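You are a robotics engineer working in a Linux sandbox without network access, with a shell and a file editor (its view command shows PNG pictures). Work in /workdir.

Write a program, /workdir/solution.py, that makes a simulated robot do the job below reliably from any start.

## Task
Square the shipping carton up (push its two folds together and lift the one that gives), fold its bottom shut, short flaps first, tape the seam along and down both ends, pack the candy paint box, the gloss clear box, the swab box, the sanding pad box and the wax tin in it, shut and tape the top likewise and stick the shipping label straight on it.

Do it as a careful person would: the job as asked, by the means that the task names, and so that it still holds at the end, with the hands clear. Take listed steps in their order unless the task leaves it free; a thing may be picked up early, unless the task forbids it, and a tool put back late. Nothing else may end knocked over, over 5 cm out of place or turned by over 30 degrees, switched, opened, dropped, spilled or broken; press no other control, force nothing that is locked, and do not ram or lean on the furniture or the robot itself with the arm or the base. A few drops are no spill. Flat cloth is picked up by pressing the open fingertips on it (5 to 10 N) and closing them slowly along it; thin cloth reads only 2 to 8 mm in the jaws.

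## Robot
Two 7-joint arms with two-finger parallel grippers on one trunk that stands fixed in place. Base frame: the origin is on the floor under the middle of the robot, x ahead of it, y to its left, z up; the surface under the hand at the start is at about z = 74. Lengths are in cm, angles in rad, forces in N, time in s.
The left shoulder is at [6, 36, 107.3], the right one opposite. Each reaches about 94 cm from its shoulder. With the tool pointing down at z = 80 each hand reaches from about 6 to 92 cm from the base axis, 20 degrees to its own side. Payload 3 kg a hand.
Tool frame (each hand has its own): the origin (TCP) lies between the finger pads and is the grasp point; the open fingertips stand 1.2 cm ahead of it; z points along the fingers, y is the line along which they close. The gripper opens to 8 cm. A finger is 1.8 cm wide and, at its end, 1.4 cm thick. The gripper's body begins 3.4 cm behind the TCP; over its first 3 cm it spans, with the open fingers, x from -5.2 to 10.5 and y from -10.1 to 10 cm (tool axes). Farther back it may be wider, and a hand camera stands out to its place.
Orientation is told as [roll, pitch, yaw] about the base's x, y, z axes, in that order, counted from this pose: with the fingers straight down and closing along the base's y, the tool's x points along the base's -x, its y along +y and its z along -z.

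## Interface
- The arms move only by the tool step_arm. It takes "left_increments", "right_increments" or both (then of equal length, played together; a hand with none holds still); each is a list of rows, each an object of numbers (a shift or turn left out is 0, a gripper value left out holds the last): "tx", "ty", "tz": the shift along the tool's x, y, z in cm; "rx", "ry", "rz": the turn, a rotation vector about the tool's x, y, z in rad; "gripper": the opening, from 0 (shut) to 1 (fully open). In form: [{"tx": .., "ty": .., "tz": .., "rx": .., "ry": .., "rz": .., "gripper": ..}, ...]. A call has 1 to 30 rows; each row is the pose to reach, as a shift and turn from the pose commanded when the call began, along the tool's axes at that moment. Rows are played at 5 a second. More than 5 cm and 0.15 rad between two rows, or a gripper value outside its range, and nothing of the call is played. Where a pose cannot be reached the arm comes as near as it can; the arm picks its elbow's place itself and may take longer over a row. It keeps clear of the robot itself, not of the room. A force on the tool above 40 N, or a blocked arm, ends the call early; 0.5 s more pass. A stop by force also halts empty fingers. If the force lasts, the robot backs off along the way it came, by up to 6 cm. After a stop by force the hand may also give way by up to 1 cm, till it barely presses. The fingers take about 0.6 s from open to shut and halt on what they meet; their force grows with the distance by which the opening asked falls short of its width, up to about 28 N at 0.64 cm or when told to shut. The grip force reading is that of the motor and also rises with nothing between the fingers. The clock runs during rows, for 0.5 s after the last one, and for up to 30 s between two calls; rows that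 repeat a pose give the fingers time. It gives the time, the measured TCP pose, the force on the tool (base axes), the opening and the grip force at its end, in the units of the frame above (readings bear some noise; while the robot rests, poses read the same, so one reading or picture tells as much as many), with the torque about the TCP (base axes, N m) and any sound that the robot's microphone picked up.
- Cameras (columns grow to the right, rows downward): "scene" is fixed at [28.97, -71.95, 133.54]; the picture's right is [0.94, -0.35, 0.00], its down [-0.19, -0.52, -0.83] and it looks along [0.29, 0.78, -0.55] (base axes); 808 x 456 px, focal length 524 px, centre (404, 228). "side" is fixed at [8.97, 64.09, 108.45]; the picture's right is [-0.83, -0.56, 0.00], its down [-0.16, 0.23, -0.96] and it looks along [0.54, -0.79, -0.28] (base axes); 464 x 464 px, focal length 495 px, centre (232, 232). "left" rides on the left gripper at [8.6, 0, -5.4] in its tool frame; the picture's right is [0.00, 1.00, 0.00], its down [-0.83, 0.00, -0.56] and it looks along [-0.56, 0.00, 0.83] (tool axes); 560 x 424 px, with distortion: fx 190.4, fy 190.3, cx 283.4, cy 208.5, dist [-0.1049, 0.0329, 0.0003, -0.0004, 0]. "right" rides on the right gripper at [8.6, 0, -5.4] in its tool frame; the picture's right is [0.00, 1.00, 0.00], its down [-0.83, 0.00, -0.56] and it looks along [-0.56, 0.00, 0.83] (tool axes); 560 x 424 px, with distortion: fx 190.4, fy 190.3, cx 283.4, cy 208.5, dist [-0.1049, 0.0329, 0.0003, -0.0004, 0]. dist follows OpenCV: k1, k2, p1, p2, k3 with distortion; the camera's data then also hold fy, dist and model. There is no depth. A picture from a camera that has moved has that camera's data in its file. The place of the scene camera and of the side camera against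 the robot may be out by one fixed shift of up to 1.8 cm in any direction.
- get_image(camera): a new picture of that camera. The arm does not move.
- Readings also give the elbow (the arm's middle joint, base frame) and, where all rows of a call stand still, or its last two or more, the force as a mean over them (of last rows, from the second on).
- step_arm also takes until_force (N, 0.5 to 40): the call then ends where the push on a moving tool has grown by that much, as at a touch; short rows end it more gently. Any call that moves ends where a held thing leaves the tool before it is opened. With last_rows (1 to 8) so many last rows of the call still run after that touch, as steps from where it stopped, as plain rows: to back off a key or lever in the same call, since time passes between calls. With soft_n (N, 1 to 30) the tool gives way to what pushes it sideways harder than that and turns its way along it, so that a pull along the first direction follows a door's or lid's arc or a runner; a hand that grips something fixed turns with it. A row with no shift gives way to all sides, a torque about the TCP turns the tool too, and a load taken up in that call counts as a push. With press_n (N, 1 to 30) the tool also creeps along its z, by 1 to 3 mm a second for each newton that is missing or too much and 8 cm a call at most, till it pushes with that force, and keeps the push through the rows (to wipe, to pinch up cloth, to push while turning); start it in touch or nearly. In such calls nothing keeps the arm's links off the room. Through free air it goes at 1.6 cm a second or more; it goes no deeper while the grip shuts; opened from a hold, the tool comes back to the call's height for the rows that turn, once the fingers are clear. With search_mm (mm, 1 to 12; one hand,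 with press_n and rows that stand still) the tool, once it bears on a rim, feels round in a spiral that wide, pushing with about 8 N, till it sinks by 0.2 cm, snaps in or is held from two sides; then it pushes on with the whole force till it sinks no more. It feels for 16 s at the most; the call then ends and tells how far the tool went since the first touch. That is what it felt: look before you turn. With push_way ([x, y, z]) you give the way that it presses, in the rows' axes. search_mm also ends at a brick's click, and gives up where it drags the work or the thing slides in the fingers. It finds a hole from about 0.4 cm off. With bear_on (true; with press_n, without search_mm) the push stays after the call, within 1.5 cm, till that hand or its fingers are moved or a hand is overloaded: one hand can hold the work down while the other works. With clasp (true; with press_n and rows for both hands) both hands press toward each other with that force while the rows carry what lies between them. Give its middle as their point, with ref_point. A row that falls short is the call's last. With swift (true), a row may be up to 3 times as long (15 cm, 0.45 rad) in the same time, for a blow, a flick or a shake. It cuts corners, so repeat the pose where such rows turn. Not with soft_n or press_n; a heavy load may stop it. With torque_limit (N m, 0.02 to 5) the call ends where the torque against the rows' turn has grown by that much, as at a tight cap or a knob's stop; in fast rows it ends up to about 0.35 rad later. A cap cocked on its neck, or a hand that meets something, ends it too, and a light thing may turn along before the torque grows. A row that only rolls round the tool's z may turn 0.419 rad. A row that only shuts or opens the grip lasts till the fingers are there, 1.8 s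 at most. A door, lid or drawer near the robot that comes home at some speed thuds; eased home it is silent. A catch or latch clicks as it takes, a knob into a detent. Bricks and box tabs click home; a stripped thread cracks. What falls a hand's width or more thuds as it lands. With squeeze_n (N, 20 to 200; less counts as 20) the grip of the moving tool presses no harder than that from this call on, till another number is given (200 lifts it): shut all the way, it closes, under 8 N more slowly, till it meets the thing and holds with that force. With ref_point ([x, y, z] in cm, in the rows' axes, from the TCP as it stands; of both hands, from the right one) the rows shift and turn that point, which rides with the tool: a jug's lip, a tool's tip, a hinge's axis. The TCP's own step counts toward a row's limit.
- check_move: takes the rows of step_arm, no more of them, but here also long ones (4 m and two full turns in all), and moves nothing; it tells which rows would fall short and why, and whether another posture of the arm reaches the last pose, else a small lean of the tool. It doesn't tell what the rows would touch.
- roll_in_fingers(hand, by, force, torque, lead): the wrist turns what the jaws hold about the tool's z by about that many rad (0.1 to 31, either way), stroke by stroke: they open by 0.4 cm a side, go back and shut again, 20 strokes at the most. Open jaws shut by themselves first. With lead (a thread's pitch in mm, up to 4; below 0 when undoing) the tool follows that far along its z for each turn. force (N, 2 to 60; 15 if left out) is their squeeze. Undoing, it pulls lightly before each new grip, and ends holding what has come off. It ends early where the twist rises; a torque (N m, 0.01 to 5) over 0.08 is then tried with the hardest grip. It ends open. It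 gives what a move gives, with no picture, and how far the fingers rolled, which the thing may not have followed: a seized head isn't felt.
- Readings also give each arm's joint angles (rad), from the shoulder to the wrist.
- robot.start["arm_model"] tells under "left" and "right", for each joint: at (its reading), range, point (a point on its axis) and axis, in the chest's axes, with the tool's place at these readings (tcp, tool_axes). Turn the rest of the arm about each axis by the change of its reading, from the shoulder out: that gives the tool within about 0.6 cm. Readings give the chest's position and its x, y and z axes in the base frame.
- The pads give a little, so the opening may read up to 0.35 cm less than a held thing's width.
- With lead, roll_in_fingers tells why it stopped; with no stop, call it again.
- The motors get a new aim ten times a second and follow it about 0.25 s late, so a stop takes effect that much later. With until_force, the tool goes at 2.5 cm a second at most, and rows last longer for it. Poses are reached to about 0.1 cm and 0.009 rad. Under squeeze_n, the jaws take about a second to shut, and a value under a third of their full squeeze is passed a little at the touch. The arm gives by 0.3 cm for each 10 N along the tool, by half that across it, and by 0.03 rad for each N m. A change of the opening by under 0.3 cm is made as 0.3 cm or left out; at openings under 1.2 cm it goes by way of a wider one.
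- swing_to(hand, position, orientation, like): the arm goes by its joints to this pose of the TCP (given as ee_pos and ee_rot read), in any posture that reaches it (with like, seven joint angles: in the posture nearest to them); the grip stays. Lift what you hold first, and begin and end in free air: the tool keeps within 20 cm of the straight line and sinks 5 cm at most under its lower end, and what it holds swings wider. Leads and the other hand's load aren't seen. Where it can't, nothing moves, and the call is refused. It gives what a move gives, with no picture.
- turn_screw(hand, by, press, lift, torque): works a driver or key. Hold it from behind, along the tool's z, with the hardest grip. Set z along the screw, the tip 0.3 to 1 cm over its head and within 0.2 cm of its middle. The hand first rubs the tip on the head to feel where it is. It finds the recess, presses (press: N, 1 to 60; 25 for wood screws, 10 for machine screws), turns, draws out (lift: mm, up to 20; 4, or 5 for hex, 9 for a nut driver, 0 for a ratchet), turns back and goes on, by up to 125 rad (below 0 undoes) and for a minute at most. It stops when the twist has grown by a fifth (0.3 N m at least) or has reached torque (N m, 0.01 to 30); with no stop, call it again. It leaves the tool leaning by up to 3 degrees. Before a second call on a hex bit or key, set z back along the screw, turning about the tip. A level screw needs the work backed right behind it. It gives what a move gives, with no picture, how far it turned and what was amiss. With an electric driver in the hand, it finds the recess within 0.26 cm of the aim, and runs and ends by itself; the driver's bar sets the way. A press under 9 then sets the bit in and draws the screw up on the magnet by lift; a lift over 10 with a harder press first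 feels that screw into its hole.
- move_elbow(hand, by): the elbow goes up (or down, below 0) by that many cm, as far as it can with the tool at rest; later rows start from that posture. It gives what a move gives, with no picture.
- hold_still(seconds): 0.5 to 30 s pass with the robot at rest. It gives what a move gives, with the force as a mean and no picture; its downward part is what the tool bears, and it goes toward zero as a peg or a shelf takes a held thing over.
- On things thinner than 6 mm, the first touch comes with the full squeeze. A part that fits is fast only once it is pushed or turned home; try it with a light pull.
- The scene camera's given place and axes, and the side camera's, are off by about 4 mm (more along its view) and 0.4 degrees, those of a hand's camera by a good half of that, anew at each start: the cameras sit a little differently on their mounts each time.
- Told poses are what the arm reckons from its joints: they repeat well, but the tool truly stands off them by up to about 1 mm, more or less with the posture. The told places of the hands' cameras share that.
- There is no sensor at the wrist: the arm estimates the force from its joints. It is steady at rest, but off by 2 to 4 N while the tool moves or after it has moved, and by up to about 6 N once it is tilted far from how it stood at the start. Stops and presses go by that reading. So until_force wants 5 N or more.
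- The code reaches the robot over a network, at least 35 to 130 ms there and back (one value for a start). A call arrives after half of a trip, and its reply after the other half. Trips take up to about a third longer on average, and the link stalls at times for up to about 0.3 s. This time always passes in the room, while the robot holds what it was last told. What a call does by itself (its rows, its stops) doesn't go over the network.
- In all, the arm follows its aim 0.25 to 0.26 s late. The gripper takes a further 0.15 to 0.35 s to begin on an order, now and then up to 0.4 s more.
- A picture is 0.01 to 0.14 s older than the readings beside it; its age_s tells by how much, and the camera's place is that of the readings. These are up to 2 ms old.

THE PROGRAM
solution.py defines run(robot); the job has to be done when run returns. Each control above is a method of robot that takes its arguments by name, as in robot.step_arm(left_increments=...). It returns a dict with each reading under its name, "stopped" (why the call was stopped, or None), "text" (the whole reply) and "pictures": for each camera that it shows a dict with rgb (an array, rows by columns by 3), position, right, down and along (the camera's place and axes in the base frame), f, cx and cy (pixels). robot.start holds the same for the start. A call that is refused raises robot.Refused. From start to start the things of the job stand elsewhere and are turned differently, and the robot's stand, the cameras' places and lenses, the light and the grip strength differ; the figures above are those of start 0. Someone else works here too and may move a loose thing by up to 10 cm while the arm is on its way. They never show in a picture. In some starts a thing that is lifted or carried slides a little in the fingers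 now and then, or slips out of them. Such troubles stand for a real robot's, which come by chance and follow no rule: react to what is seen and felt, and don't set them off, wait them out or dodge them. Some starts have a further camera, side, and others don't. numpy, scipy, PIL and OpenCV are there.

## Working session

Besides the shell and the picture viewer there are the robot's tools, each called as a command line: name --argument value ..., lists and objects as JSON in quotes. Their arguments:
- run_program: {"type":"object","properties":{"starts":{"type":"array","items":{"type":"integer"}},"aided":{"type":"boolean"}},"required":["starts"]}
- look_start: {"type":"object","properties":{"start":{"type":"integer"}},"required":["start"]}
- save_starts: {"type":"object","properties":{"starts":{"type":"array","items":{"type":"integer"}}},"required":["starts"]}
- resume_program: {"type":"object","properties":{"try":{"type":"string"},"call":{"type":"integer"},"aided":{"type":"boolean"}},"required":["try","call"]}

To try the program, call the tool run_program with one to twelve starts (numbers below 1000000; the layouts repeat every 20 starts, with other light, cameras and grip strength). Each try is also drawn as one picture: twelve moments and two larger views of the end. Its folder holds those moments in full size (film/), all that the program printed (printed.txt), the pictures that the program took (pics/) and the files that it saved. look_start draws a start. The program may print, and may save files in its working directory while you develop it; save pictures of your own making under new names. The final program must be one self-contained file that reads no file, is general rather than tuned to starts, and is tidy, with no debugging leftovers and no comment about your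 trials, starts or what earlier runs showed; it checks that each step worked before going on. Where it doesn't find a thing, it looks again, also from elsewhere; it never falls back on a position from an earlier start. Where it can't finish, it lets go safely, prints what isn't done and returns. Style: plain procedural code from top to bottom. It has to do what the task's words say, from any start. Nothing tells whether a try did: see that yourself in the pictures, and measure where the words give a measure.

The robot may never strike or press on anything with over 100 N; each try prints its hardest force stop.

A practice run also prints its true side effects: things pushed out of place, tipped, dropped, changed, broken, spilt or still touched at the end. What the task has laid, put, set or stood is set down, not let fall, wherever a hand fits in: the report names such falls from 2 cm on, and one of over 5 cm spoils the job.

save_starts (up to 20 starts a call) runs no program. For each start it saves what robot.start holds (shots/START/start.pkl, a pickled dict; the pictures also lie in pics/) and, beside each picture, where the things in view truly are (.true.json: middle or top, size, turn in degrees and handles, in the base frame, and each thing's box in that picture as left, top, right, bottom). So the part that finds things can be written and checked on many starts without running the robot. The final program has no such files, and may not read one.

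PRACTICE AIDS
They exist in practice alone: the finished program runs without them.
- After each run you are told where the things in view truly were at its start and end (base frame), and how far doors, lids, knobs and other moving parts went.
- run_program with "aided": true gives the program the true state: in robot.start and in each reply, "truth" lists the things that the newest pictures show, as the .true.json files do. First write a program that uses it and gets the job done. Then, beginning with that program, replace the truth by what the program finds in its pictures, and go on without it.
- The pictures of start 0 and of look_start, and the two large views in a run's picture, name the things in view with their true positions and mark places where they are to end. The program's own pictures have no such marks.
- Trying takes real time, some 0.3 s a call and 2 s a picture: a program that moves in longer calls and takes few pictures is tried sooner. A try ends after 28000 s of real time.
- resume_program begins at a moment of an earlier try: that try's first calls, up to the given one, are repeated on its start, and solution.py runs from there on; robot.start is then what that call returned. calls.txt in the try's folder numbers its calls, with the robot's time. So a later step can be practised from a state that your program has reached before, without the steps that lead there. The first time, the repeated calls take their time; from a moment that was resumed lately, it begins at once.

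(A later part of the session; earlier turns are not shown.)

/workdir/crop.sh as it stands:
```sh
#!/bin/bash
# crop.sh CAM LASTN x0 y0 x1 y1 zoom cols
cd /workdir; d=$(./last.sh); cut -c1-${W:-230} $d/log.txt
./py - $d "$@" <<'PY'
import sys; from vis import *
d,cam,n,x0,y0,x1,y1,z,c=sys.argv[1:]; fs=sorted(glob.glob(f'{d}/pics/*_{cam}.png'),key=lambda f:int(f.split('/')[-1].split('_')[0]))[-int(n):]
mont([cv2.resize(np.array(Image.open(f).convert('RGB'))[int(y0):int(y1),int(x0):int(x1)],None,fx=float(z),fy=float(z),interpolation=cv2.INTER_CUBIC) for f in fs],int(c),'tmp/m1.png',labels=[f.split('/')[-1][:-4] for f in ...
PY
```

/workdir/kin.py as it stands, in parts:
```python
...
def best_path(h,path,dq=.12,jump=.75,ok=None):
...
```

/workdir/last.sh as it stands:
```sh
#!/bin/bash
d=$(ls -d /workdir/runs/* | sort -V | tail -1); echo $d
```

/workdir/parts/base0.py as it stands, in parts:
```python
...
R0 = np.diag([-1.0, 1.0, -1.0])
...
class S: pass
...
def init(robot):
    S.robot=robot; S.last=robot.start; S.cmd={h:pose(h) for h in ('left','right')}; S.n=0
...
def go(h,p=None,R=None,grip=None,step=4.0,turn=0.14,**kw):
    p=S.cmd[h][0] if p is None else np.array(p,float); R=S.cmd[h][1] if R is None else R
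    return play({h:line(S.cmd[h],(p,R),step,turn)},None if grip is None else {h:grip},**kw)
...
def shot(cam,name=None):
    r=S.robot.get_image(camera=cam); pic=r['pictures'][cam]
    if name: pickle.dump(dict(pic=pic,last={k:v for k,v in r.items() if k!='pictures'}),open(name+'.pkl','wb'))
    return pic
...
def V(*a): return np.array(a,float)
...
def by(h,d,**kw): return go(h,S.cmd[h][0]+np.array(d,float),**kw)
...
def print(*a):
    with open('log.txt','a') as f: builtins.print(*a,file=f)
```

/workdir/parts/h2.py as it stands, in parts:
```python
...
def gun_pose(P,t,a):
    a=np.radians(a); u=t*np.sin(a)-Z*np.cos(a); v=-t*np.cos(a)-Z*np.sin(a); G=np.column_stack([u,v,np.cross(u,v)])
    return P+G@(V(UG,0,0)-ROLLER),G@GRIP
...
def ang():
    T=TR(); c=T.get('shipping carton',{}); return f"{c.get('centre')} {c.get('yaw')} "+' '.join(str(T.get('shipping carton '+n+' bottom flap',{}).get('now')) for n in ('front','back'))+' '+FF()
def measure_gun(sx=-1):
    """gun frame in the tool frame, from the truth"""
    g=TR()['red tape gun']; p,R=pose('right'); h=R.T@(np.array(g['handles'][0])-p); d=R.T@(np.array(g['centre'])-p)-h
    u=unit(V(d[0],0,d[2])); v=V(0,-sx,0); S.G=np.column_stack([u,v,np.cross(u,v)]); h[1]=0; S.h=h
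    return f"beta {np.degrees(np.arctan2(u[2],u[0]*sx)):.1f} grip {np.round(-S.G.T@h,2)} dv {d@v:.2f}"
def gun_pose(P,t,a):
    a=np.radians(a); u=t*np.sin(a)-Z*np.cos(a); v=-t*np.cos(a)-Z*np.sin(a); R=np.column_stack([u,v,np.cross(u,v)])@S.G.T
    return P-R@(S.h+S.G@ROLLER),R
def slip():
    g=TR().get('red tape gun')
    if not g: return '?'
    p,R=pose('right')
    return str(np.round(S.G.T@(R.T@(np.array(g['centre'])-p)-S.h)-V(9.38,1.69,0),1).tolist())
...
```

resume_program --try "023_start15" --call 211 --aided true

```text
start 15: the program ran to its end; ended at 423 s after 31 calls; force stops 0; side effects: pk gun is still touched; picture: runs/024_start15/film.png
truly, at the start (base frame, cm): shipping carton middle [48.1, -6.5, 74.2], turned -90.0 degrees; candy paint box middle [40.6, 25.0, 76.7], turned 0.0 degrees; shipping carton inside top [43.6, -6.5, 82.8], turned -90.0 degrees; gloss clear box middle [56.6, 25.0, 76.7], turned 0.0 degrees; swab box middle [39.1, 15.0, 75.9], turned 0.0 degrees; sanding pad box middle [50.4, 15.0, 76.3], turned 0.0 degrees; wax tin middle [60.8, 15.0, 76.1], turned -90.0 degrees; shipping label middle [69.0, -28.0, 81.5], turned -90.0 degrees; shipping carton back top flap middle [57.5, -23.5, 75.2], turned to 0.0 degrees (shut 90.0, open 0.0); shipping carton right top flap middle [57.1, -27.0, 74.5], turned to -0.0 degrees (shut 90.0, open 0.0); shipping carton back wall middle [48.1, -23.5, 75.2], turned to 178.0 degrees (shut 90.0, open 0.0); shipping carton right wall middle [48.1, -27.0, 74.5], turned to 2.0 degrees (shut 90.0, open 0.0); label feeder middle [71.6, -28.0, 77.7], turned -90.0 degrees; shipping carton back bottom flap middle [38.7, -23.5, 75.2], turned to 0.0 degrees (shut 90.0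, open 0.0); red tape gun middle [50.6, -46.0, 76.9], turned 5.0 degrees; shipping carton right bottom flap middle [39.1, -27.0, 74.5], turned to -0.0 degrees (shut 90.0, open 0.0)
truly, at the end (base frame, cm): shipping carton middle [38.0, -14.0, 87.6], turned -91.0 degrees; candy paint box middle [40.6, 25.0, 76.7], turned 0.0 degrees; shipping carton inside top [46.7, -14.1, 92.1], turned -91.0 degrees; gloss clear box middle [56.6, 25.0, 76.7], turned 0.0 degrees; swab box middle [39.1, 15.0, 75.9], turned 0.0 degrees; sanding pad box middle [50.6, 20.2, 76.3], turned -8.0 degrees; wax tin middle [60.8, 15.0, 76.1], turned -90.0 degrees; shipping label middle [69.0, -28.0, 81.5], turned -90.0 degrees; red tape gun middle [46.7, 1.2, 107.2], turned 91.0 degrees; shipping carton left bottom flap middle [46.8, -6.2, 92.3], turned to 90.0 degrees (shut 90.0, open 0.0); shipping carton front bottom flap middle [42.3, -14.0, 92.7], turned to 90.3 degrees (shut 90.0, open 0.0); shipping carton back bottom flap middle [51.1, -14.1, 92.7], turned to 90.2 degrees (shut 90.0, open 0.0); shipping carton left wall middle [46.9, -1.9, 87.6], turned to 89.9 degrees (shut 90.0, open 0.0); shipping carton right bottom flap middle [46.6, -21.9, 92.3], turned to 90.0 degrees (shut 90.0, open 0.0); shipping carton back wall middle [55.4, -14.2, 87.6], turned to 90.1 degrees (shut 90.0, open 0.0); shipping carton right wall middle [46.6, -26.2, 87.6], turned to 89.9 degrees (shut 90.0, open 0.0)
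truly, parts that move: shipping carton back top flap turns from 90 (shut) to 0 (open) degrees: 0 at the start, 0 to 0 on the way, 0 at the end; shipping carton right top flap turns from 90 (shut) to 0 (open) degrees: -0 at the start, -0 to -0 on the way, -0 at the end; shipping carton back wall turns from 90 (shut) to 0 (open) degrees: 178 at the start, 90.1 to 178 on the way, 90.1 at the end; shipping carton right wall turns from 90 (shut) to 0 (open) degrees: 2 at the start, 2 to 89.9 on the way, 89.9 at the end; shipping carton back bottom flap turns from 90 (shut) to 0 (open) degrees: 0 at the start, 0 to 90.3 on the way, 90.2 at the end; shipping carton right bottom flap turns from 90 (shut) to 0 (open) degrees: -0 at the start, -0 to 90 on the way, 90 at the end; shipping carton left bottom flap turns from 90 (shut) to 0 (open) degrees: 89.6 at the start, 89.6 to 90 on the way, 90 at the end; shipping carton left wall turns from 90 (shut) to 0 (open) degrees: 89.9 at the start, 89.9 to 89.9 on the way, 89.9 at the end
```

```bash
cd /workdir; ./crop.sh left 6 130 60 430 330 1.3 3
```

```text
beta 64.8 grip [-2.94  0.    0.1 ] dv 1.72
it found no way there; nothing moved
!! ['heard: rip']
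11 0.8 -10 [38.1, -14.2, 87.7] -91.0 90.3 90.3 L[-1.6, -0.1, 0.4] R[1.5, -3.8, 12.7] [-0.0, 0.1, 0.0]
13 1.1 -10 [38.1, -14.3, 87.6] -91.0 90.3 90.3 L[-1.7, -0.1, 0.5] R[0.8, -3.5, -3.4] [-0.0, 0.0, -0.1]
15 1.1 -10 [38.1, -14.3, 87.6] -91.0 90.3 90.3 L[-1.6, -0.1, 0.3] R[1.5, -1.8, -4.5] [-0.0, 0.0, 0.0]
17 1.1 -10 [38.1, -14.3, 87.6] -91.0 90.3 90.3 L[-0.8, -0.6, -0.3] R[0.2, -2.9, -3.4] [-0.0, 0.0, -0.0]
20 1.1 -10 [38.1, -14.3, 87.6] -91.0 90.3 90.3 L[-0.9, -0.4, -0.2] R[0.7, -3.7, -3.8] [0.0, 0.0, 0.0]
20 -1 -10 [38.1, -14.3, 87.6] -91.0 90.3 90.3 L[-0.8, -0.3, -0.3] R[0.6, -1.7, -2.6] [0.0, -0.0, -0.0]
19 -3 -20 [38.1, -14.3, 87.6] -91.0 90.3 90.3 L[-1.4, -0.9, -0.3] R[1.6, -1.5, -3.0] [0.1, 0.1, 0.0]
20 0 -10 [38.1, -14.3, 87.6] -91.0 90.3 90.3 L[-1.7, -0.3, -1.1] R[1.5, -2.0, -4.0] [0.0, -0.0, 0.0]
21 1 10 [38.1, -14.3, 87.6] -91.0 90.3 90.3 L[-1.6, -0.8, 0.1] R[1.7, -0.8, -4.0] [0.1, -0.0, -0.0]
!! ['heard: snap']
22 0 20 [38.1, -14.3, 87.6] -91.0 90.3 90.3 L[-1.3, -0.2, 0.7] R[1.4, -0.8, -3.8] [0.0, 0.1, -0.0]
22 0 30 [38.1, -14.3, 87.6] -91.0 90.3 90.3 L[-1.4, -0.5, 0.4] R[0.0, 0.5, -3.6] [0.1, 0.0, -0.0]
22 0 40 [38.1, -13.3, 88.4] -91.0 90.3 90.3 L[-0.8, 0.2, -0.3] R[0.8, -0.3, 16.0] [0.0, -0.3, 0.0]
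22 -1 45 [38.1, -10.3, 90.2] -91.0 90.3 90.3 L[-2.5, 0.1, -0.6] R[2.1, 0.7, 11.4] [0.2, -3.0, 0.0]
23 -1 45 [38.1, -9.6, 90.6] -91.0 90.3 90.3 L[-2.3, 0.3, -0.7] R[2.8, -1.5, 8.7] [0.2, -2.9, -0.0]
25 3 20 [38.0, -14.0, 87.6] -91.0 90.3 90.2 L[-1.3, -0.1, 0.6] R[1.2, -1.2, -3.5] [-0.0, 0.1, 0.0]
```

View /workdir/tmp/m1.png

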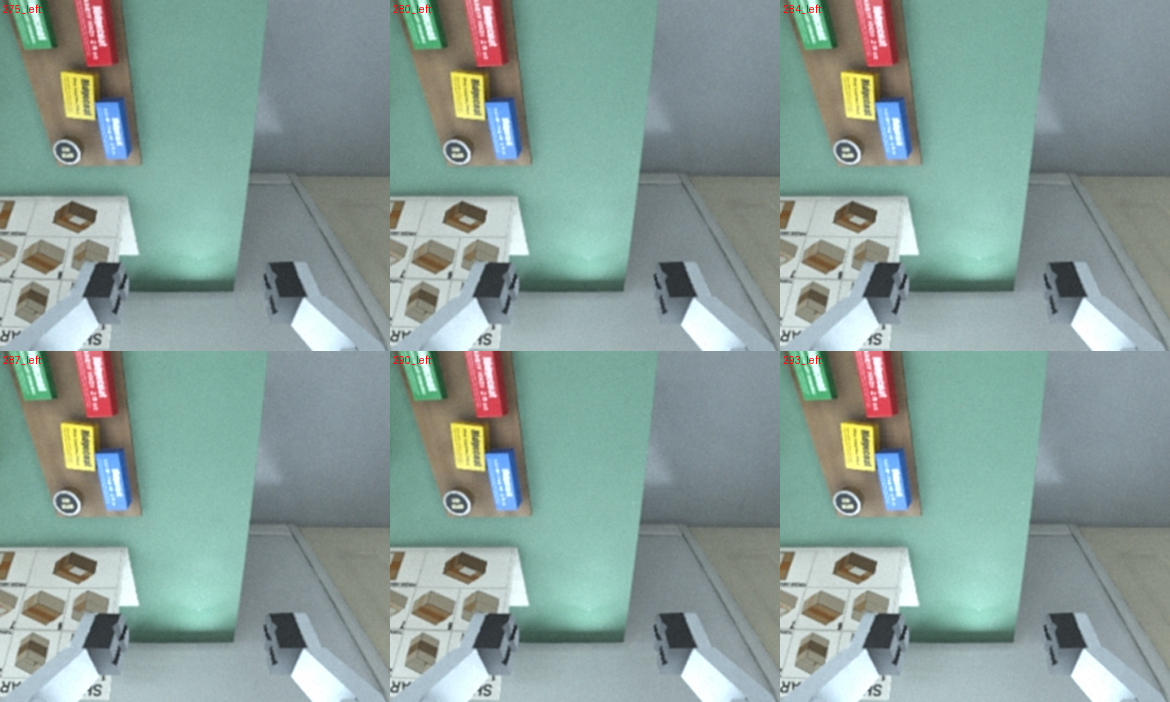

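```bash
cd /workdir; ./crop.sh scene 6 300 100 520 290 1.8 3 > /dev/null
```

```text
(no output)
```

View /workdir/tmp/m1.png

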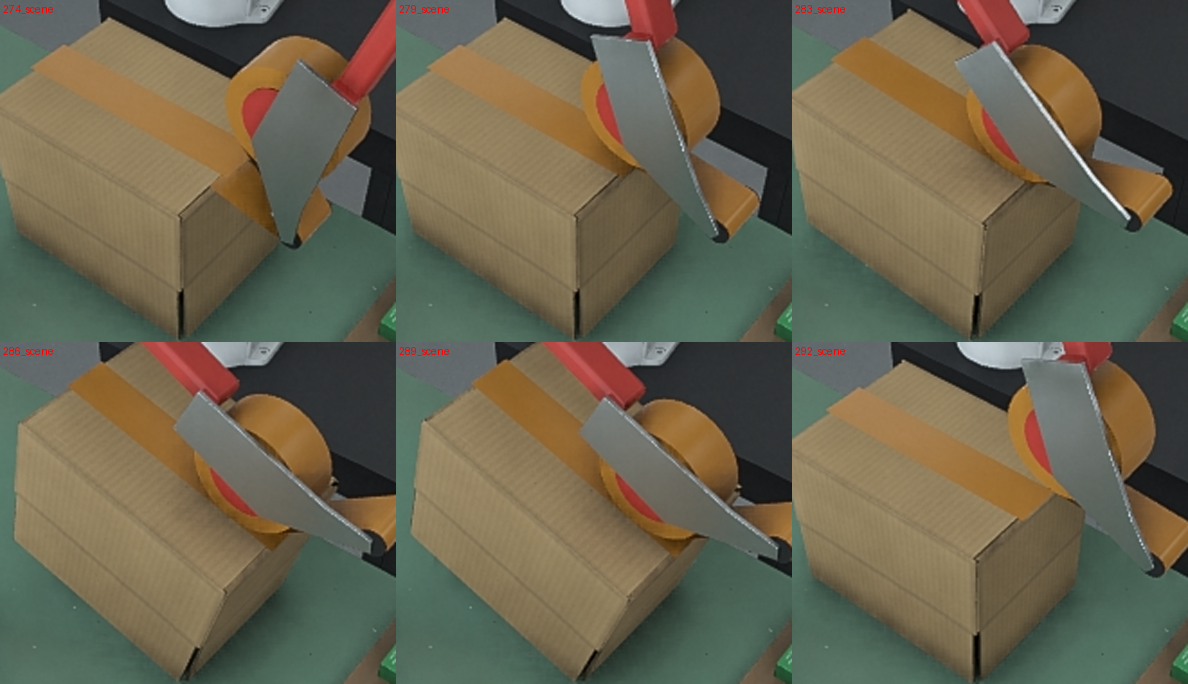

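```bash
cd /workdir; cat > parts/t3.py <<'E'
def rip(): return 'heard' in S.last['text']
def still(h='right'):
    S.last=S.robot.hold_still(seconds=.5)
def run(robot):
    init(robot); shot('scene'); C=V(46.8,-14.3,92.9); l=Y
    print(measure_gun())
    def G(s,z,a): return gun_pose(C+l*s+Z*z,l,a)
    go('right',*G(-15,-4.5,40)); print(measure_gun()); go('right',*G(-14.2,-4.5,40))
    for s in np.arange(-13.9,-11.9,.1):
        go('right',*G(s,-4.5,40),step=.3); print(round(s,1),ang(),slip(),S.last['right_ee_pos'],S.last['right_ft_torque'])
        if rip(): break
    shot('side')
    for s_,z,a in ((s,-3.5,40),(s,-2.5,40),(s,-1.5,40),(s,-1,40),(s,-.5,40),(-13.8,.3,35),(-13.5,1.2,30),(-12.6,1.6,20),(-11.6,1.6,10),(-11.4,1,10),(-8,1,0),(-4,1.1,0),(0,1.2,0)):
        go('right',*G(s_,z,a),step=.6,turn=.06); print(s_,z,a,ang(),slip())
        if z==-.5 or s_==-11.4: shot('side')
    by('left',(0,0,1.5),step=.5); by('left',(0,3,8)); print('left off',ang()); shot('side'); go('left',V(50,55,115),R0)
    for s_,z,a in ((4,1.2,-5),(8,1.2,-20),(11.6,1.1,-40),(12.5,1.1,-45),(13.2,.8,-50),(13.7,0,-55),(13.7,-1,-55),(13.5,-1.2,-55),(13.3,-1.5,-55),(13.1,-2,-55),(12.9,-3,-55),(12.7,-4,-55),(12.5,-5,-55),(12.3,-6,-55)):
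        go('right',*G(s_,z,a),step=.6,turn=.06); print(s_,z,a,ang(),slip())
    shot('scene')
    for s_,z,a in ((12.3,-6,-45),(12.3,-6,-40),(12.5,-6,-35),(12.7,-6,-30),(15,-6,-30),(20,-4,-30)):
        go('right',*G(s_,z,a),step=.6,turn=.06); print(s_,z,a,ang(),slip())
    shot('scene')
E
cat parts/base0.py parts/sq.py parts/h2.py parts/t3.py > solution.py
```

```text
(no output)
```

resume_program --try "021_start15" --call 188 --aided true

```text
start 15: the program ran to its end; ended at 440 s after 65 calls; force stops 0; side effects: pk gun is still touched; picture: runs/025_start15/film.png
truly, at the start (base frame, cm): shipping carton middle [48.1, -6.5, 74.2], turned -90.0 degrees; candy paint box middle [40.6, 25.0, 76.7], turned 0.0 degrees; shipping carton inside top [43.6, -6.5, 82.8], turned -90.0 degrees; gloss clear box middle [56.6, 25.0, 76.7], turned 0.0 degrees; swab box middle [39.1, 15.0, 75.9], turned 0.0 degrees; sanding pad box middle [50.4, 15.0, 76.3], turned 0.0 degrees; wax tin middle [60.8, 15.0, 76.1], turned -90.0 degrees; shipping label middle [69.0, -28.0, 81.5], turned -90.0 degrees; shipping carton back top flap middle [57.5, -23.5, 75.2], turned to 0.0 degrees (shut 90.0, open 0.0); shipping carton right top flap middle [57.1, -27.0, 74.5], turned to -0.0 degrees (shut 90.0, open 0.0); shipping carton back wall middle [48.1, -23.5, 75.2], turned to 178.0 degrees (shut 90.0, open 0.0); shipping carton right wall middle [48.1, -27.0, 74.5], turned to 2.0 degrees (shut 90.0, open 0.0); label feeder middle [71.6, -28.0, 77.7], turned -90.0 degrees; shipping carton back bottom flap middle [38.7, -23.5, 75.2], turned to 0.0 degrees (shut 90.0, open 0.0); red tape gun middle [50.6, -46.0, 76.9], turned 5.0 degrees; shipping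 carton right bottom flap middle [39.1, -27.0, 74.5], turned to -0.0 degrees (shut 90.0, open 0.0)
truly, at the end (base frame, cm): shipping carton middle [38.1, -16.3, 87.6], turned -89.0 degrees; candy paint box middle [40.6, 25.0, 76.7], turned 0.0 degrees; shipping carton inside top [46.8, -16.2, 92.1], turned -89.0 degrees; gloss clear box middle [56.6, 25.0, 76.7], turned 0.0 degrees; swab box middle [39.1, 15.0, 75.9], turned 0.0 degrees; sanding pad box middle [50.6, 20.2, 76.3], turned -8.0 degrees; wax tin middle [60.8, 15.0, 76.1], turned -90.0 degrees; shipping label middle [69.0, -28.0, 81.5], turned -90.0 degrees; red tape gun middle [46.9, 8.4, 103.7], turned -88.0 degrees; shipping carton left bottom flap middle [46.6, -8.3, 92.3], turned to 89.9 degrees (shut 90.0, open 0.0); shipping carton left wall middle [46.6, -4.0, 87.6], turned to 89.9 degrees (shut 90.0, open 0.0); shipping carton back bottom flap middle [51.1, -16.2, 92.7], turned to 90.0 degrees (shut 90.0, open 0.0); shipping carton front bottom flap middle [42.4, -16.3, 92.7], turned to 90.2 degrees (shut 90.0, open 0.0); goods board middle [49.6, 19.5, 74.4], turned -90.0 degrees; shipping carton left top flap middle [46.6, -4.0, 78.7], turned to -0.0 degrees (shut 90.0, open 0.0); shipping carton back wall middle [55.4, -16.1, 87.6], turned to 90.1 degrees (shut 90.0, open 0.0)
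truly, parts that move: shipping carton back top flap turns from 90 (shut) to 0 (open) degrees: 0 at the start, 0 to 0 on the way, 0 at the end; shipping carton right top flap turns from 90 (shut) to 0 (open) degrees: -0 at the start, -0 to -0 on the way, -0 at the end; shipping carton back wall turns from 90 (shut) to 0 (open) degrees: 178 at the start, 90.1 to 178 on the way, 90.1 at the end; shipping carton right wall turns from 90 (shut) to 0 (open) degrees: 2 at the start, 2 to 89.9 on the way, 89.9 at the end; shipping carton back bottom flap turns from 90 (shut) to 0 (open) degrees: 0 at the start, 0 to 90.2 on the way, 90 at the end; shipping carton right bottom flap turns from 90 (shut) to 0 (open) degrees: -0 at the start, -0 to 90 on the way, 89.9 at the end; shipping carton left bottom flap turns from 90 (shut) to 0 (open) degrees: 89.6 at the start, 89.6 to 90 on the way, 89.9 at the end; shipping carton left wall turns from 90 (shut) to 0 (open) degrees: 89.9 at the start, 89.9 to 89.9 on the way, 89.9 at the end
```

```bash
cd /workdir; ./crop.sh scene 2 300 100 520 290 2 2 >/dev/null; cp tmp/m1.png tmp/m2.png; ./crop.sh side 4 190 120 390 270 2.2 2; ./py -c "
from PIL import Image
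a=Image.open('tmp/m1.png');b=Image.open('tmp/m2.png');c=Image.new('RGB',(max(a.width,b.width),a.height+b.height));c.paste(a,(0,0));c.paste(b,(0,a.height));c.save('tmp/m1.png')"
```

```text
beta 64.5 grip [-3.03  0.    0.19] dv 1.71
beta 64.5 grip [-2.98  0.    0.18] dv 1.80
-13.9 [38.1, -14.3, 87.6] -91.0 87.5 87.3 L[-1.7, 0.6, 9.0] R[0.9, -0.2, -3.5] [0.0, 0.1, -0.0] [46.59, -47.8, 106.36] [-0.26, -0.16, 0.23]
-13.8 [38.1, -14.3, 87.6] -91.0 87.5 87.3 L[-1.5, 0.6, 9.0] R[0.2, 0.1, -3.4] [-0.0, 0.1, -0.0] [46.61, -47.64, 106.37] [-0.34, -0.18, 0.22]
-13.7 [38.1, -14.3, 87.6] -91.0 87.5 87.3 L[-1.6, 0.9, 9.1] R[1.0, -0.2, -4.1] [0.0, 0.1, -0.0] [46.55, -47.58, 106.38] [-0.39, -0.13, 0.24]
-13.6 [38.1, -14.3, 87.6] -91.0 87.5 87.3 L[-1.6, 0.6, 9.2] R[0.6, -2.2, -4.3] [-0.0, 0.1, -0.0] [46.67, -47.53, 106.36] [-0.36, -0.14, 0.26]
-13.5 [38.1, -14.3, 87.6] -91.0 87.5 87.3 L[-1.4, 1.1, 9.0] R[0.9, -3.0, -5.1] [-0.0, 0.2, 0.0] [46.62, -47.37, 106.43] [-0.55, -0.14, 0.28]
-13.4 [38.1, -14.3, 87.6] -91.0 87.5 87.3 L[-1.6, 1.1, 9.0] R[1.5, -4.4, -4.5] [-0.0, 0.1, 0.0] [46.64, -47.3, 106.41] [-0.53, -0.04, 0.47]
-13.3 [38.1, -14.3, 87.6] -91.0 87.5 87.3 L[-1.4, 0.7, 8.8] R[1.6, -3.9, -4.1] [-0.1, 0.2, 0.0] [46.63, -47.21, 106.43] [-0.63, 0.04, 0.47]
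-13.2 [38.2, -14.3, 87.6] -91.0 87.5 87.3 L[-1.6, 0.9, 8.9] R[2.1, -4.7, -3.6] [0.0, 0.2, -0.1] [46.65, -47.15, 106.44] [-0.66, 0.02, 0.49]
-13.1 [38.2, -14.3, 87.6] -91.0 87.5 87.3 L[-1.5, 0.9, 8.9] R[2.3, -4.7, -3.6] [-0.0, 0.3, -0.0] [46.62, -47.03, 106.45] [-0.69, -0.01, 0.5]
-13.0 [38.2, -14.3, 87.6] -91.0 87.5 87.3 L[-1.7, 1.3, 9.1] R[2.0, -4.8, -3.7] [-0.1, 0.3, 0.0] [46.63, -46.98, 106.47] [-0.66, -0.03, 0.5]
-12.9 [38.2, -14.3, 87.6] -91.0 87.5 87.3 L[-1.5, 1.1, 8.9] R[2.0, -4.2, -3.6] [-0.0, 0.4, -0.0] [46.58, -46.82, 106.38] [-0.61, -0.02, 0.55]
-12.8 [38.2, -14.3, 87.6] -91.0 87.5 87.3 L[-1.7, 1.0, 9.0] R[2.2, -5.0, -3.4] [-0.0, 0.5, -0.1] [46.57, -46.76, 106.38] [-0.61, -0.05, 0.57]
-12.7 [38.2, -14.3, 87.6] -91.0 87.5 87.3 L[-1.6, 1.1, 8.9] R[2.2, -5.0, -3.4] [-0.0, 0.5, -0.0] [46.59, -46.65, 106.39] [-0.62, -0.06, 0.58]
-12.6 [38.2, -14.3, 87.6] -91.0 87.5 87.3 L[-1.6, 1.1, 8.9] R[2.0, -5.2, -3.1] [-0.1, 0.5, -0.0] [46.58, -46.58, 106.39] [-0.65, -0.05, 0.6]
-12.5 [38.2, -14.3, 87.6] -91.0 87.5 87.3 L[-1.6, 1.2, 9.0] R[1.8, -5.3, -2.9] [-0.1, 0.6, -0.0] [46.58, -46.46, 106.42] [-0.73, -0.04, 0.53]
-12.4 [38.2, -14.3, 87.6] -91.0 87.5 87.3 L[-1.5, 1.1, 9.0] R[1.9, -5.4, -3.1] [-0.1, 0.7, -0.1] [46.57, -46.34, 106.39] [-0.76, -0.04, 0.66]
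-12.3 [38.2, -14.3, 87.6] -91.0 87.5 87.3 L[-1.7, 1.2, 9.0] R[2.2, -6.0, -3.2] [-0.1, 0.7, -0.1] [46.58, -46.25, 106.4] [-0.74, -0.03, 0.65]
-12.2 [38.2, -14.3, 87.6] -91.0 87.5 87.3 L[-1.6, 1.5, 9.0] R[2.1, -6.4, -3.5] [-0.1, 0.9, -0.1] [46.53, -46.15, 106.41] [-0.71, -0.05, 0.61]
-12.1 [38.2, -14.3, 87.6] -91.0 87.5 87.4 L[-1.2, 1.6, 8.1] R[0.8, -6.6, -4.9] [-0.1, 0.9, -0.1] [46.61, -45.99, 106.4] [-0.56, -0.1, 0.64]
-12.0 [38.2, -14.3, 87.6] -91.0 87.5 87.4 L[-1.7, 1.3, 8.9] R[0.6, -6.1, -4.8] [-0.1, 0.9, -0.1] [46.58, -45.95, 106.4] [-0.62, -0.08, 0.59]
-12.000000000000007 -3.5 40 [38.2, -14.3, 87.7] -91.0 87.6 87.4 L[-1.6, 1.5, 8.7] R[2.4, -3.6, -4.1] [-0.1, 1.0, -0.1]
-12.000000000000007 -2.5 40 [38.2, -14.3, 87.7] -91.0 87.6 87.4 L[-2.2, 1.4, 9.1] R[1.9, -3.2, -3.9] [-0.1, 1.1, -0.2]
-12.000000000000007 -1.5 40 [38.2, -14.3, 87.6] -91.0 87.6 87.4 L[-1.8, 1.4, 8.5] R[0.6, -3.8, -5.0] [-0.1, 1.0, -0.1]
-12.000000000000007 -1 40 [38.2, -14.3, 87.7] -91.0 87.6 87.4 L[-1.8, 1.4, 8.4] R[0.7, -2.9, -4.8] [-0.1, 1.1, -0.1]
-12.000000000000007 -0.5 40 [38.2, -14.3, 87.6] -91.0 87.6 87.4 L[-1.8, 1.2, 8.6] R[1.9, -3.5, -4.9] [-0.1, 1.1, -0.1]
-13.8 0.3 35 [38.2, -14.3, 87.6] -91.0 87.6 87.4 L[-2.2, 1.3, 8.8] R[0.7, -1.1, -4.1] [-0.0, 0.7, -0.2]
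-13.5 1.2 30 [38.2, -14.3, 87.6] -91.0 87.6 87.3 L[-1.8, 1.2, 8.7] R[1.3, -2.1, -4.4] [0.1, 0.3, -0.2]
-12.6 1.6 20 [38.1, -14.3, 87.6] -91.0 87.6 87.4 L[-1.6, 0.3, 8.5] R[-0.2, -0.7, -4.7] [0.2, 0.1, -0.2]
-11.6 1.6 10 [38.1, -14.3, 87.6] -91.0 88.4 88.3 L[-1.0, 0.0, 6.5] R[-0.4, -1.7, -3.0] [0.2, 0.0, -0.2]
!! ['heard: rip']
-11.4 1 10 [38.1, -14.3, 87.6] -91.0 90.2 90.1 L[-0.2, 0.7, 3.9] R[1.1, -2.7, 4.2] [0.2, 0.0, -0.1]
!! ['heard: rip, rip']
-8 1 0 [38.1, -14.3, 87.6] -91.0 90.3 90.2 L[-1.0, 1.1, 4.4] R[1.6, -2.4, 4.2] [0.2, -0.0, -0.2]
!! ['heard: rip']
-4 1.1 0 [38.1, -14.3, 87.6] -91.0 90.3 90.2 L[-0.9, 1.3, 4.5] R[1.6, -2.8, 0.7] [0.2, 0.0, -0.2]
!! ['heard: rip']
0 1.2 0 [38.1, -14.3, 87.6] -91.0 90.3 90.2 L[-1.3, 1.2, 4.8] R[0.6, -3.0, 0.7] [0.2, 0.0, -0.2]
left off [38.1, -14.3, 87.6] -91.0 90.3 90.2 L[-1.6, -0.1, -0.5] R[1.0, -1.5, 0.5]
!! ['heard: rip, rip']
4 1.2 -5 [38.1, -14.3, 87.6] -91.0 90.3 90.1 L[-1.7, -1.5, -0.1] R[1.3, -3.1, 0.4] [0.1, -0.0, -0.2]
!! ['heard: rip']
8 1.2 -20 [38.1, -14.3, 87.6] -91.0 90.3 90.1 L[-1.1, -0.6, 0.4] R[0.9, -2.3, 0.5] [0.1, -0.0, -0.1]
!! ['heard: rip, rip']
11.6 1.1 -40 [38.1, -14.3, 87.6] -91.0 90.3 90.1 L[-0.7, -0.6, 0.3] R[0.9, -2.0, 0.5] [0.2, 0.1, -0.2]
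12.5 1.1 -45 [38.1, -14.3, 87.6] -91.0 90.3 90.1 L[-2.3, 0.4, -0.8] R[1.8, -1.5, -1.7] [0.1, -0.0, -0.1]
13.2 0.8 -50 [38.1, -14.3, 87.6] -91.0 90.3 90.1 L[-1.8, -0.4, -0.2] R[2.5, -1.2, -1.5] [0.2, -0.1, -0.2]
13.7 0 -55 [38.1, -14.3, 87.6] -91.0 90.3 90.1 L[-1.5, 0.4, 0.3] R[1.7, -2.1, -1.8] [0.2, -0.0, -0.1]
13.7 -1 -55 [38.1, -14.3, 87.6] -91.0 90.3 90.1 L[-1.4, 0.8, 0.1] R[1.7, -0.3, -0.3] [0.2, -0.1, -0.1]
13.5 -1.2 -55 [38.1, -14.5, 87.6] -90.0 90.3 90.1 L[-1.4, 0.8, 0.0] R[1.9, 0.9, -1.3] [0.2, -0.0, -0.2]
13.3 -1.5 -55 [38.1, -14.7, 87.6] -90.0 90.2 90.1 L[-1.4, 1.0, -0.6] R[1.7, 0.2, -2.0] [0.2, -0.1, -0.2]
13.1 -2 -55 [38.1, -14.9, 87.6] -90.0 90.2 90.1 L[-1.4, 1.0, -0.5] R[1.0, -0.2, -1.3] [0.2, -0.0, -0.1]
12.9 -3 -55 [38.1, -15.1, 87.6] -90.0 90.2 90.1 L[-1.6, 0.8, -0.4] R[0.9, -0.3, -2.1] [0.2, -0.0, -0.2]
12.7 -4 -55 [38.1, -15.2, 87.6] -90.0 90.2 90.1 L[-1.3, 1.0, -0.4] R[1.7, -1.5, -1.8] [0.1, -0.1, -0.1]
12.5 -5 -55 [38.1, -15.5, 87.6] -90.0 90.2 90.1 L[-1.4, 1.0, -0.6] R[0.9, -1.1, -2.2] [0.2, -0.1, -0.2]
12.3 -6 -55 [38.1, -15.7, 87.6] -90.0 90.2 90.1 L[-1.3, 1.0, -0.6] R[2.4, 1.2, -0.5] [0.2, -0.1, -0.2]
12.3 -6 -45 [38.1, -15.9, 87.6] -89.0 90.2 90.1 L[-0.9, -1.1, 0.5] R[2.8, -0.8, -1.0] [0.2, -0.1, -0.2]
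12.3 -6 -40 [38.1, -15.9, 87.6] -89.0 90.2 90.1 L[-1.3, -1.1, -0.5] R[2.2, 0.2, -3.6] [0.2, -0.1, -0.2]
12.5 -6 -35 [38.1, -15.9, 87.6] -89.0 90.2 90.1 L[-1.6, -1.2, -0.2] R[1.0, -0.1, -5.5] [0.2, -0.1, -0.2]
12.7 -6 -30 [38.1, -16.3, 87.6] -89.0 90.2 90.0 L[-2.6, -1.4, 0.8] R[1.4, -1.6, -2.8] [0.2, -0.1, -0.1]
15 -6 -30 [38.1, -16.3, 87.6] -89.0 90.2 90.0 L[-2.3, -1.4, 1.0] R[1.3, -1.9, -2.9] [0.2, -0.1, -0.2]
!! ['heard: snap']
20 -4 -30 [38.1, -16.3, 87.6] -89.0 90.2 90.0 L[-1.8, -1.4, 1.1] R[0.6, -3.3, -2.7] [0.1, -0.1, -0.2]
```

View /workdir/tmp/m1.png

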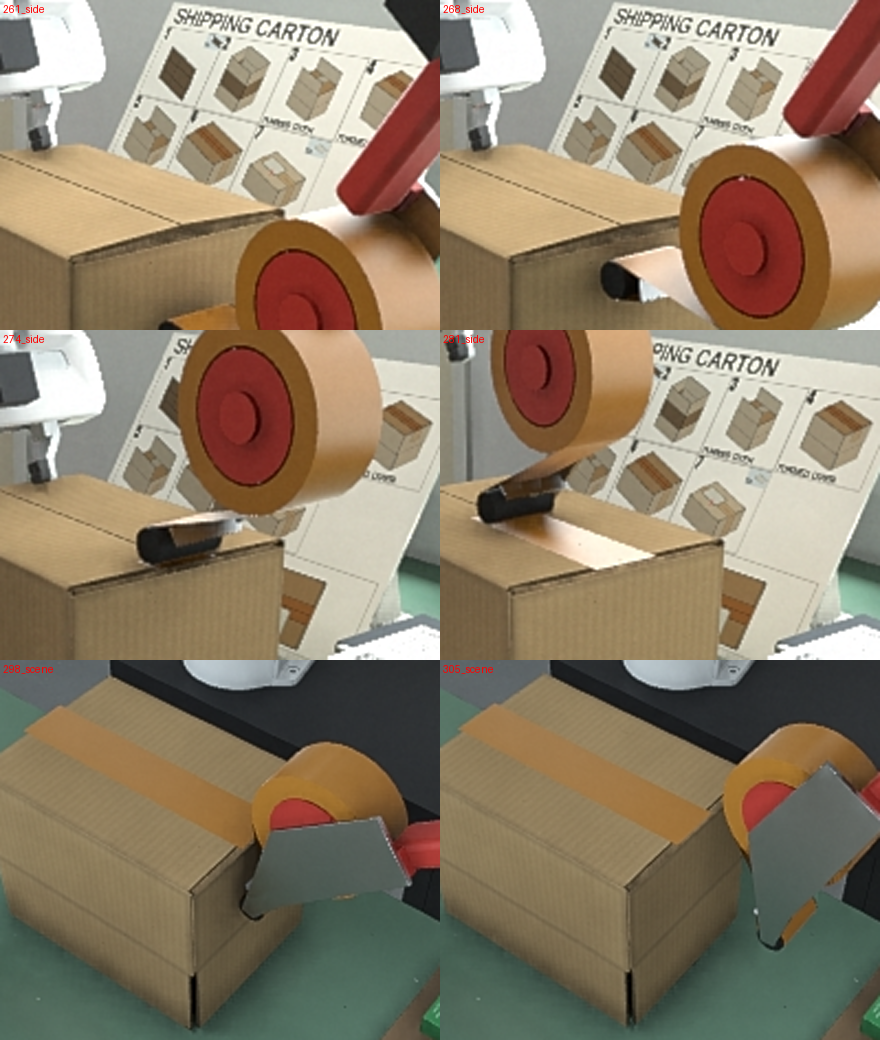

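```bash
cd /workdir; cat > tmp/k1.py <<'E'
import sys; from kin import *
from multiprocessing import Pool
X,Y,Z=np.eye(3)
def unit(v): v=np.array(v,float); return v/np.linalg.norm(v)
def axes(z,x):
    z=unit(z); x=np.asarray(x,float); x=unit(x-z*(x@z)); return np.column_stack([x,np.cross(z,x),z])
def gp(P,t,a,beta,sx,ug=5.3):
    a=np.radians(a); u=t*np.sin(a)-Z*np.cos(a); v=-t*np.cos(a)-Z*np.sin(a); w=np.cross(u,v); b=np.radians(beta)
    return P+(ug-23.4)*u+3.45*v+.8*w, axes(u*np.sin(b)-w*np.cos(b),u*sx)
PATH=[(-13.5,-3,55),(-13.5,0,50),(-12,1.2,35),(-9,1.2,22),(-5,1.2,10),(0,1.2,0),(4,1.2,-12),(8,1.2,-25),(12,1.2,-40),(13.5,0,-55),(13.5,-1,-72),(13.5,-5,-72)]
def path(C,psi,beta,sx):
    t=np.array([np.cos(np.radians(psi)),np.sin(np.radians(psi)),0])
    return [gp(np.array(C)+t*s+Z*z,t,a,beta,sx) for s,z,a in PATH]
def f(a):
    x,y,psi,beta,sx=a
    return a,[round(float(best_path('right',path((x,y,z),psi,beta,sx),dq=.15,jump=.9)[0]),2) for z in (92.9,84.5)]
if __name__=='__main__':
    A=[(x,y,psi,beta,sx) for beta,sx in((28,1),(10,1),(10,-1)) for psi in (75,90,105,120,135,150,165,180) for x in (46,54) for y in (-24,-12)]
    with Pool(2) as p: R=dict(p.map(f,A))
    for beta,sx in((28,1),(10,1),(10,-1)):
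        print(beta,sx)
        for psi in (75,90,105,120,135,150,165,180): print('  ',psi,*[f'({x},{y}) {R[x,y,psi,beta,sx]}' for x in (46,54) for y in (-24,-12)])
E
time ./py tmp/k1.py
```

```text
28 1
   75 (46,-24) [0.09, 0.02] (46,-12) [-1.0, -2.0] (54,-24) [0.31, 0.16] (54,-12) [0.11, 0.03]
   90 (46,-24) [0.2, 0.15] (46,-12) [0.24, 0.07] (54,-24) [0.44, 0.32] (54,-12) [0.39, 0.28]
   105 (46,-24) [0.25, 0.22] (46,-12) [0.36, 0.26] (54,-24) [0.42, 0.29] (54,-12) [0.5, 0.39]
   120 (46,-24) [0.2, 0.16] (46,-12) [0.42, 0.25] (54,-24) [0.4, 0.26] (54,-12) [0.51, 0.27]
   135 (46,-24) [0.21, 0.08] (46,-12) [0.33, 0.22] (54,-24) [0.19, 0.06] (54,-12) [0.44, 0.38]
   150 (46,-24) [-10.0, -9.0] (46,-12) [0.18, 0.12] (54,-24) [-11.0, -10.0] (54,-12) [0.21, 0.18]
   165 (46,-24) [-8.0, -8.0] (46,-12) [0.0, -9.0] (54,-24) [-1.0, -1.0] (54,-12) [-11.0, -1.0]
   180 (46,-24) [-9.0, -8.0] (46,-12) [-9.0, -9.0] (54,-24) [-1.0, -1.0] (54,-12) [-1.0, -1.0]
10 1
   75 (46,-24) [-3.0, -3.0] (46,-12) [-1.0, -2.0] (54,-24) [0.08, -3.0] (54,-12) [-2.0, -8.0]
   90 (46,-24) [0.1, -5.0] (46,-12) [0.03, -4.0] (54,-24) [0.18, -5.0] (54,-12) [0.06, -3.0]
   105 (46,-24) [0.15, -6.0] (46,-12) [0.18, -5.0] (54,-24) [0.21, -6.0] (54,-12) [0.17, -5.0]
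   120 (46,-24) [0.1, -7.0] (46,-12) [0.2, -6.0] (54,-24) [0.2, -8.0] (54,-12) [0.2, -7.0]
   135 (46,-24) [-11.0, -8.0] (46,-12) [0.2, -8.0] (54,-24) [0.05, -9.0] (54,-12) [0.17, -8.0]
   150 (46,-24) [-9.0, -9.0] (46,-12) [0.04, -9.0] (54,-24) [-10.0, -10.0] (54,-12) [-10.0, -9.0]
   165 (46,-24) [-8.0, -8.0] (46,-12) [-10.0, -9.0] (54,-24) [-9.0, 0.01] (54,-12) [-11.0, -10.0]
   180 (46,-24) [-9.0, -9.0] (46,-12) [-9.0, -9.0] (54,-24) [-1.0, -1.0] (54,-12) [-1.0, -1.0]
10 -1
   75 (46,-24) [-3.0, -3.0] (46,-12) [-1.0, -2.0] (54,-24) [-9.0, -3.0] (54,-12) [-2.0, 0.04]
   90 (46,-24) [0.04, -5.0] (46,-12) [-9.0, -4.0] (54,-24) [0.02, -5.0] (54,-12) [-9.0, -3.0]
   105 (46,-24) [0.15, -6.0] (46,-12) [-11.0, -5.0] (54,-24) [0.21, -6.0] (54,-12) [0.06, -5.0]
   120 (46,-24) [0.06, -7.0] (46,-12) [0.21, -6.0] (54,-24) [0.05, -8.0] (54,-12) [0.2, -7.0]
   135 (46,-24) [-11.0, -8.0] (46,-12) [0.05, -8.0] (54,-24) [-10.0, -9.0] (54,-12) [0.03, -8.0]
   150 (46,-24) [-9.0, -9.0] (46,-12) [-11.0, -9.0] (54,-24) [-10.0, -10.0] (54,-12) [-10.0, -9.0]
   165 (46,-24) [-8.0, -8.0] (46,-12) [-10.0, -9.0] (54,-24) [-1.0, -9.0] (54,-12) [-1.0, 0.08]
   180 (46,-24) [-9.0, -9.0] (46,-12) [-9.0, -9.0] (54,-24) [-1.0, -1.0] (54,-12) [-1.0, -1.0]
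real	0m21.431s
user	0m40.492s
sys	0m0.145s
```

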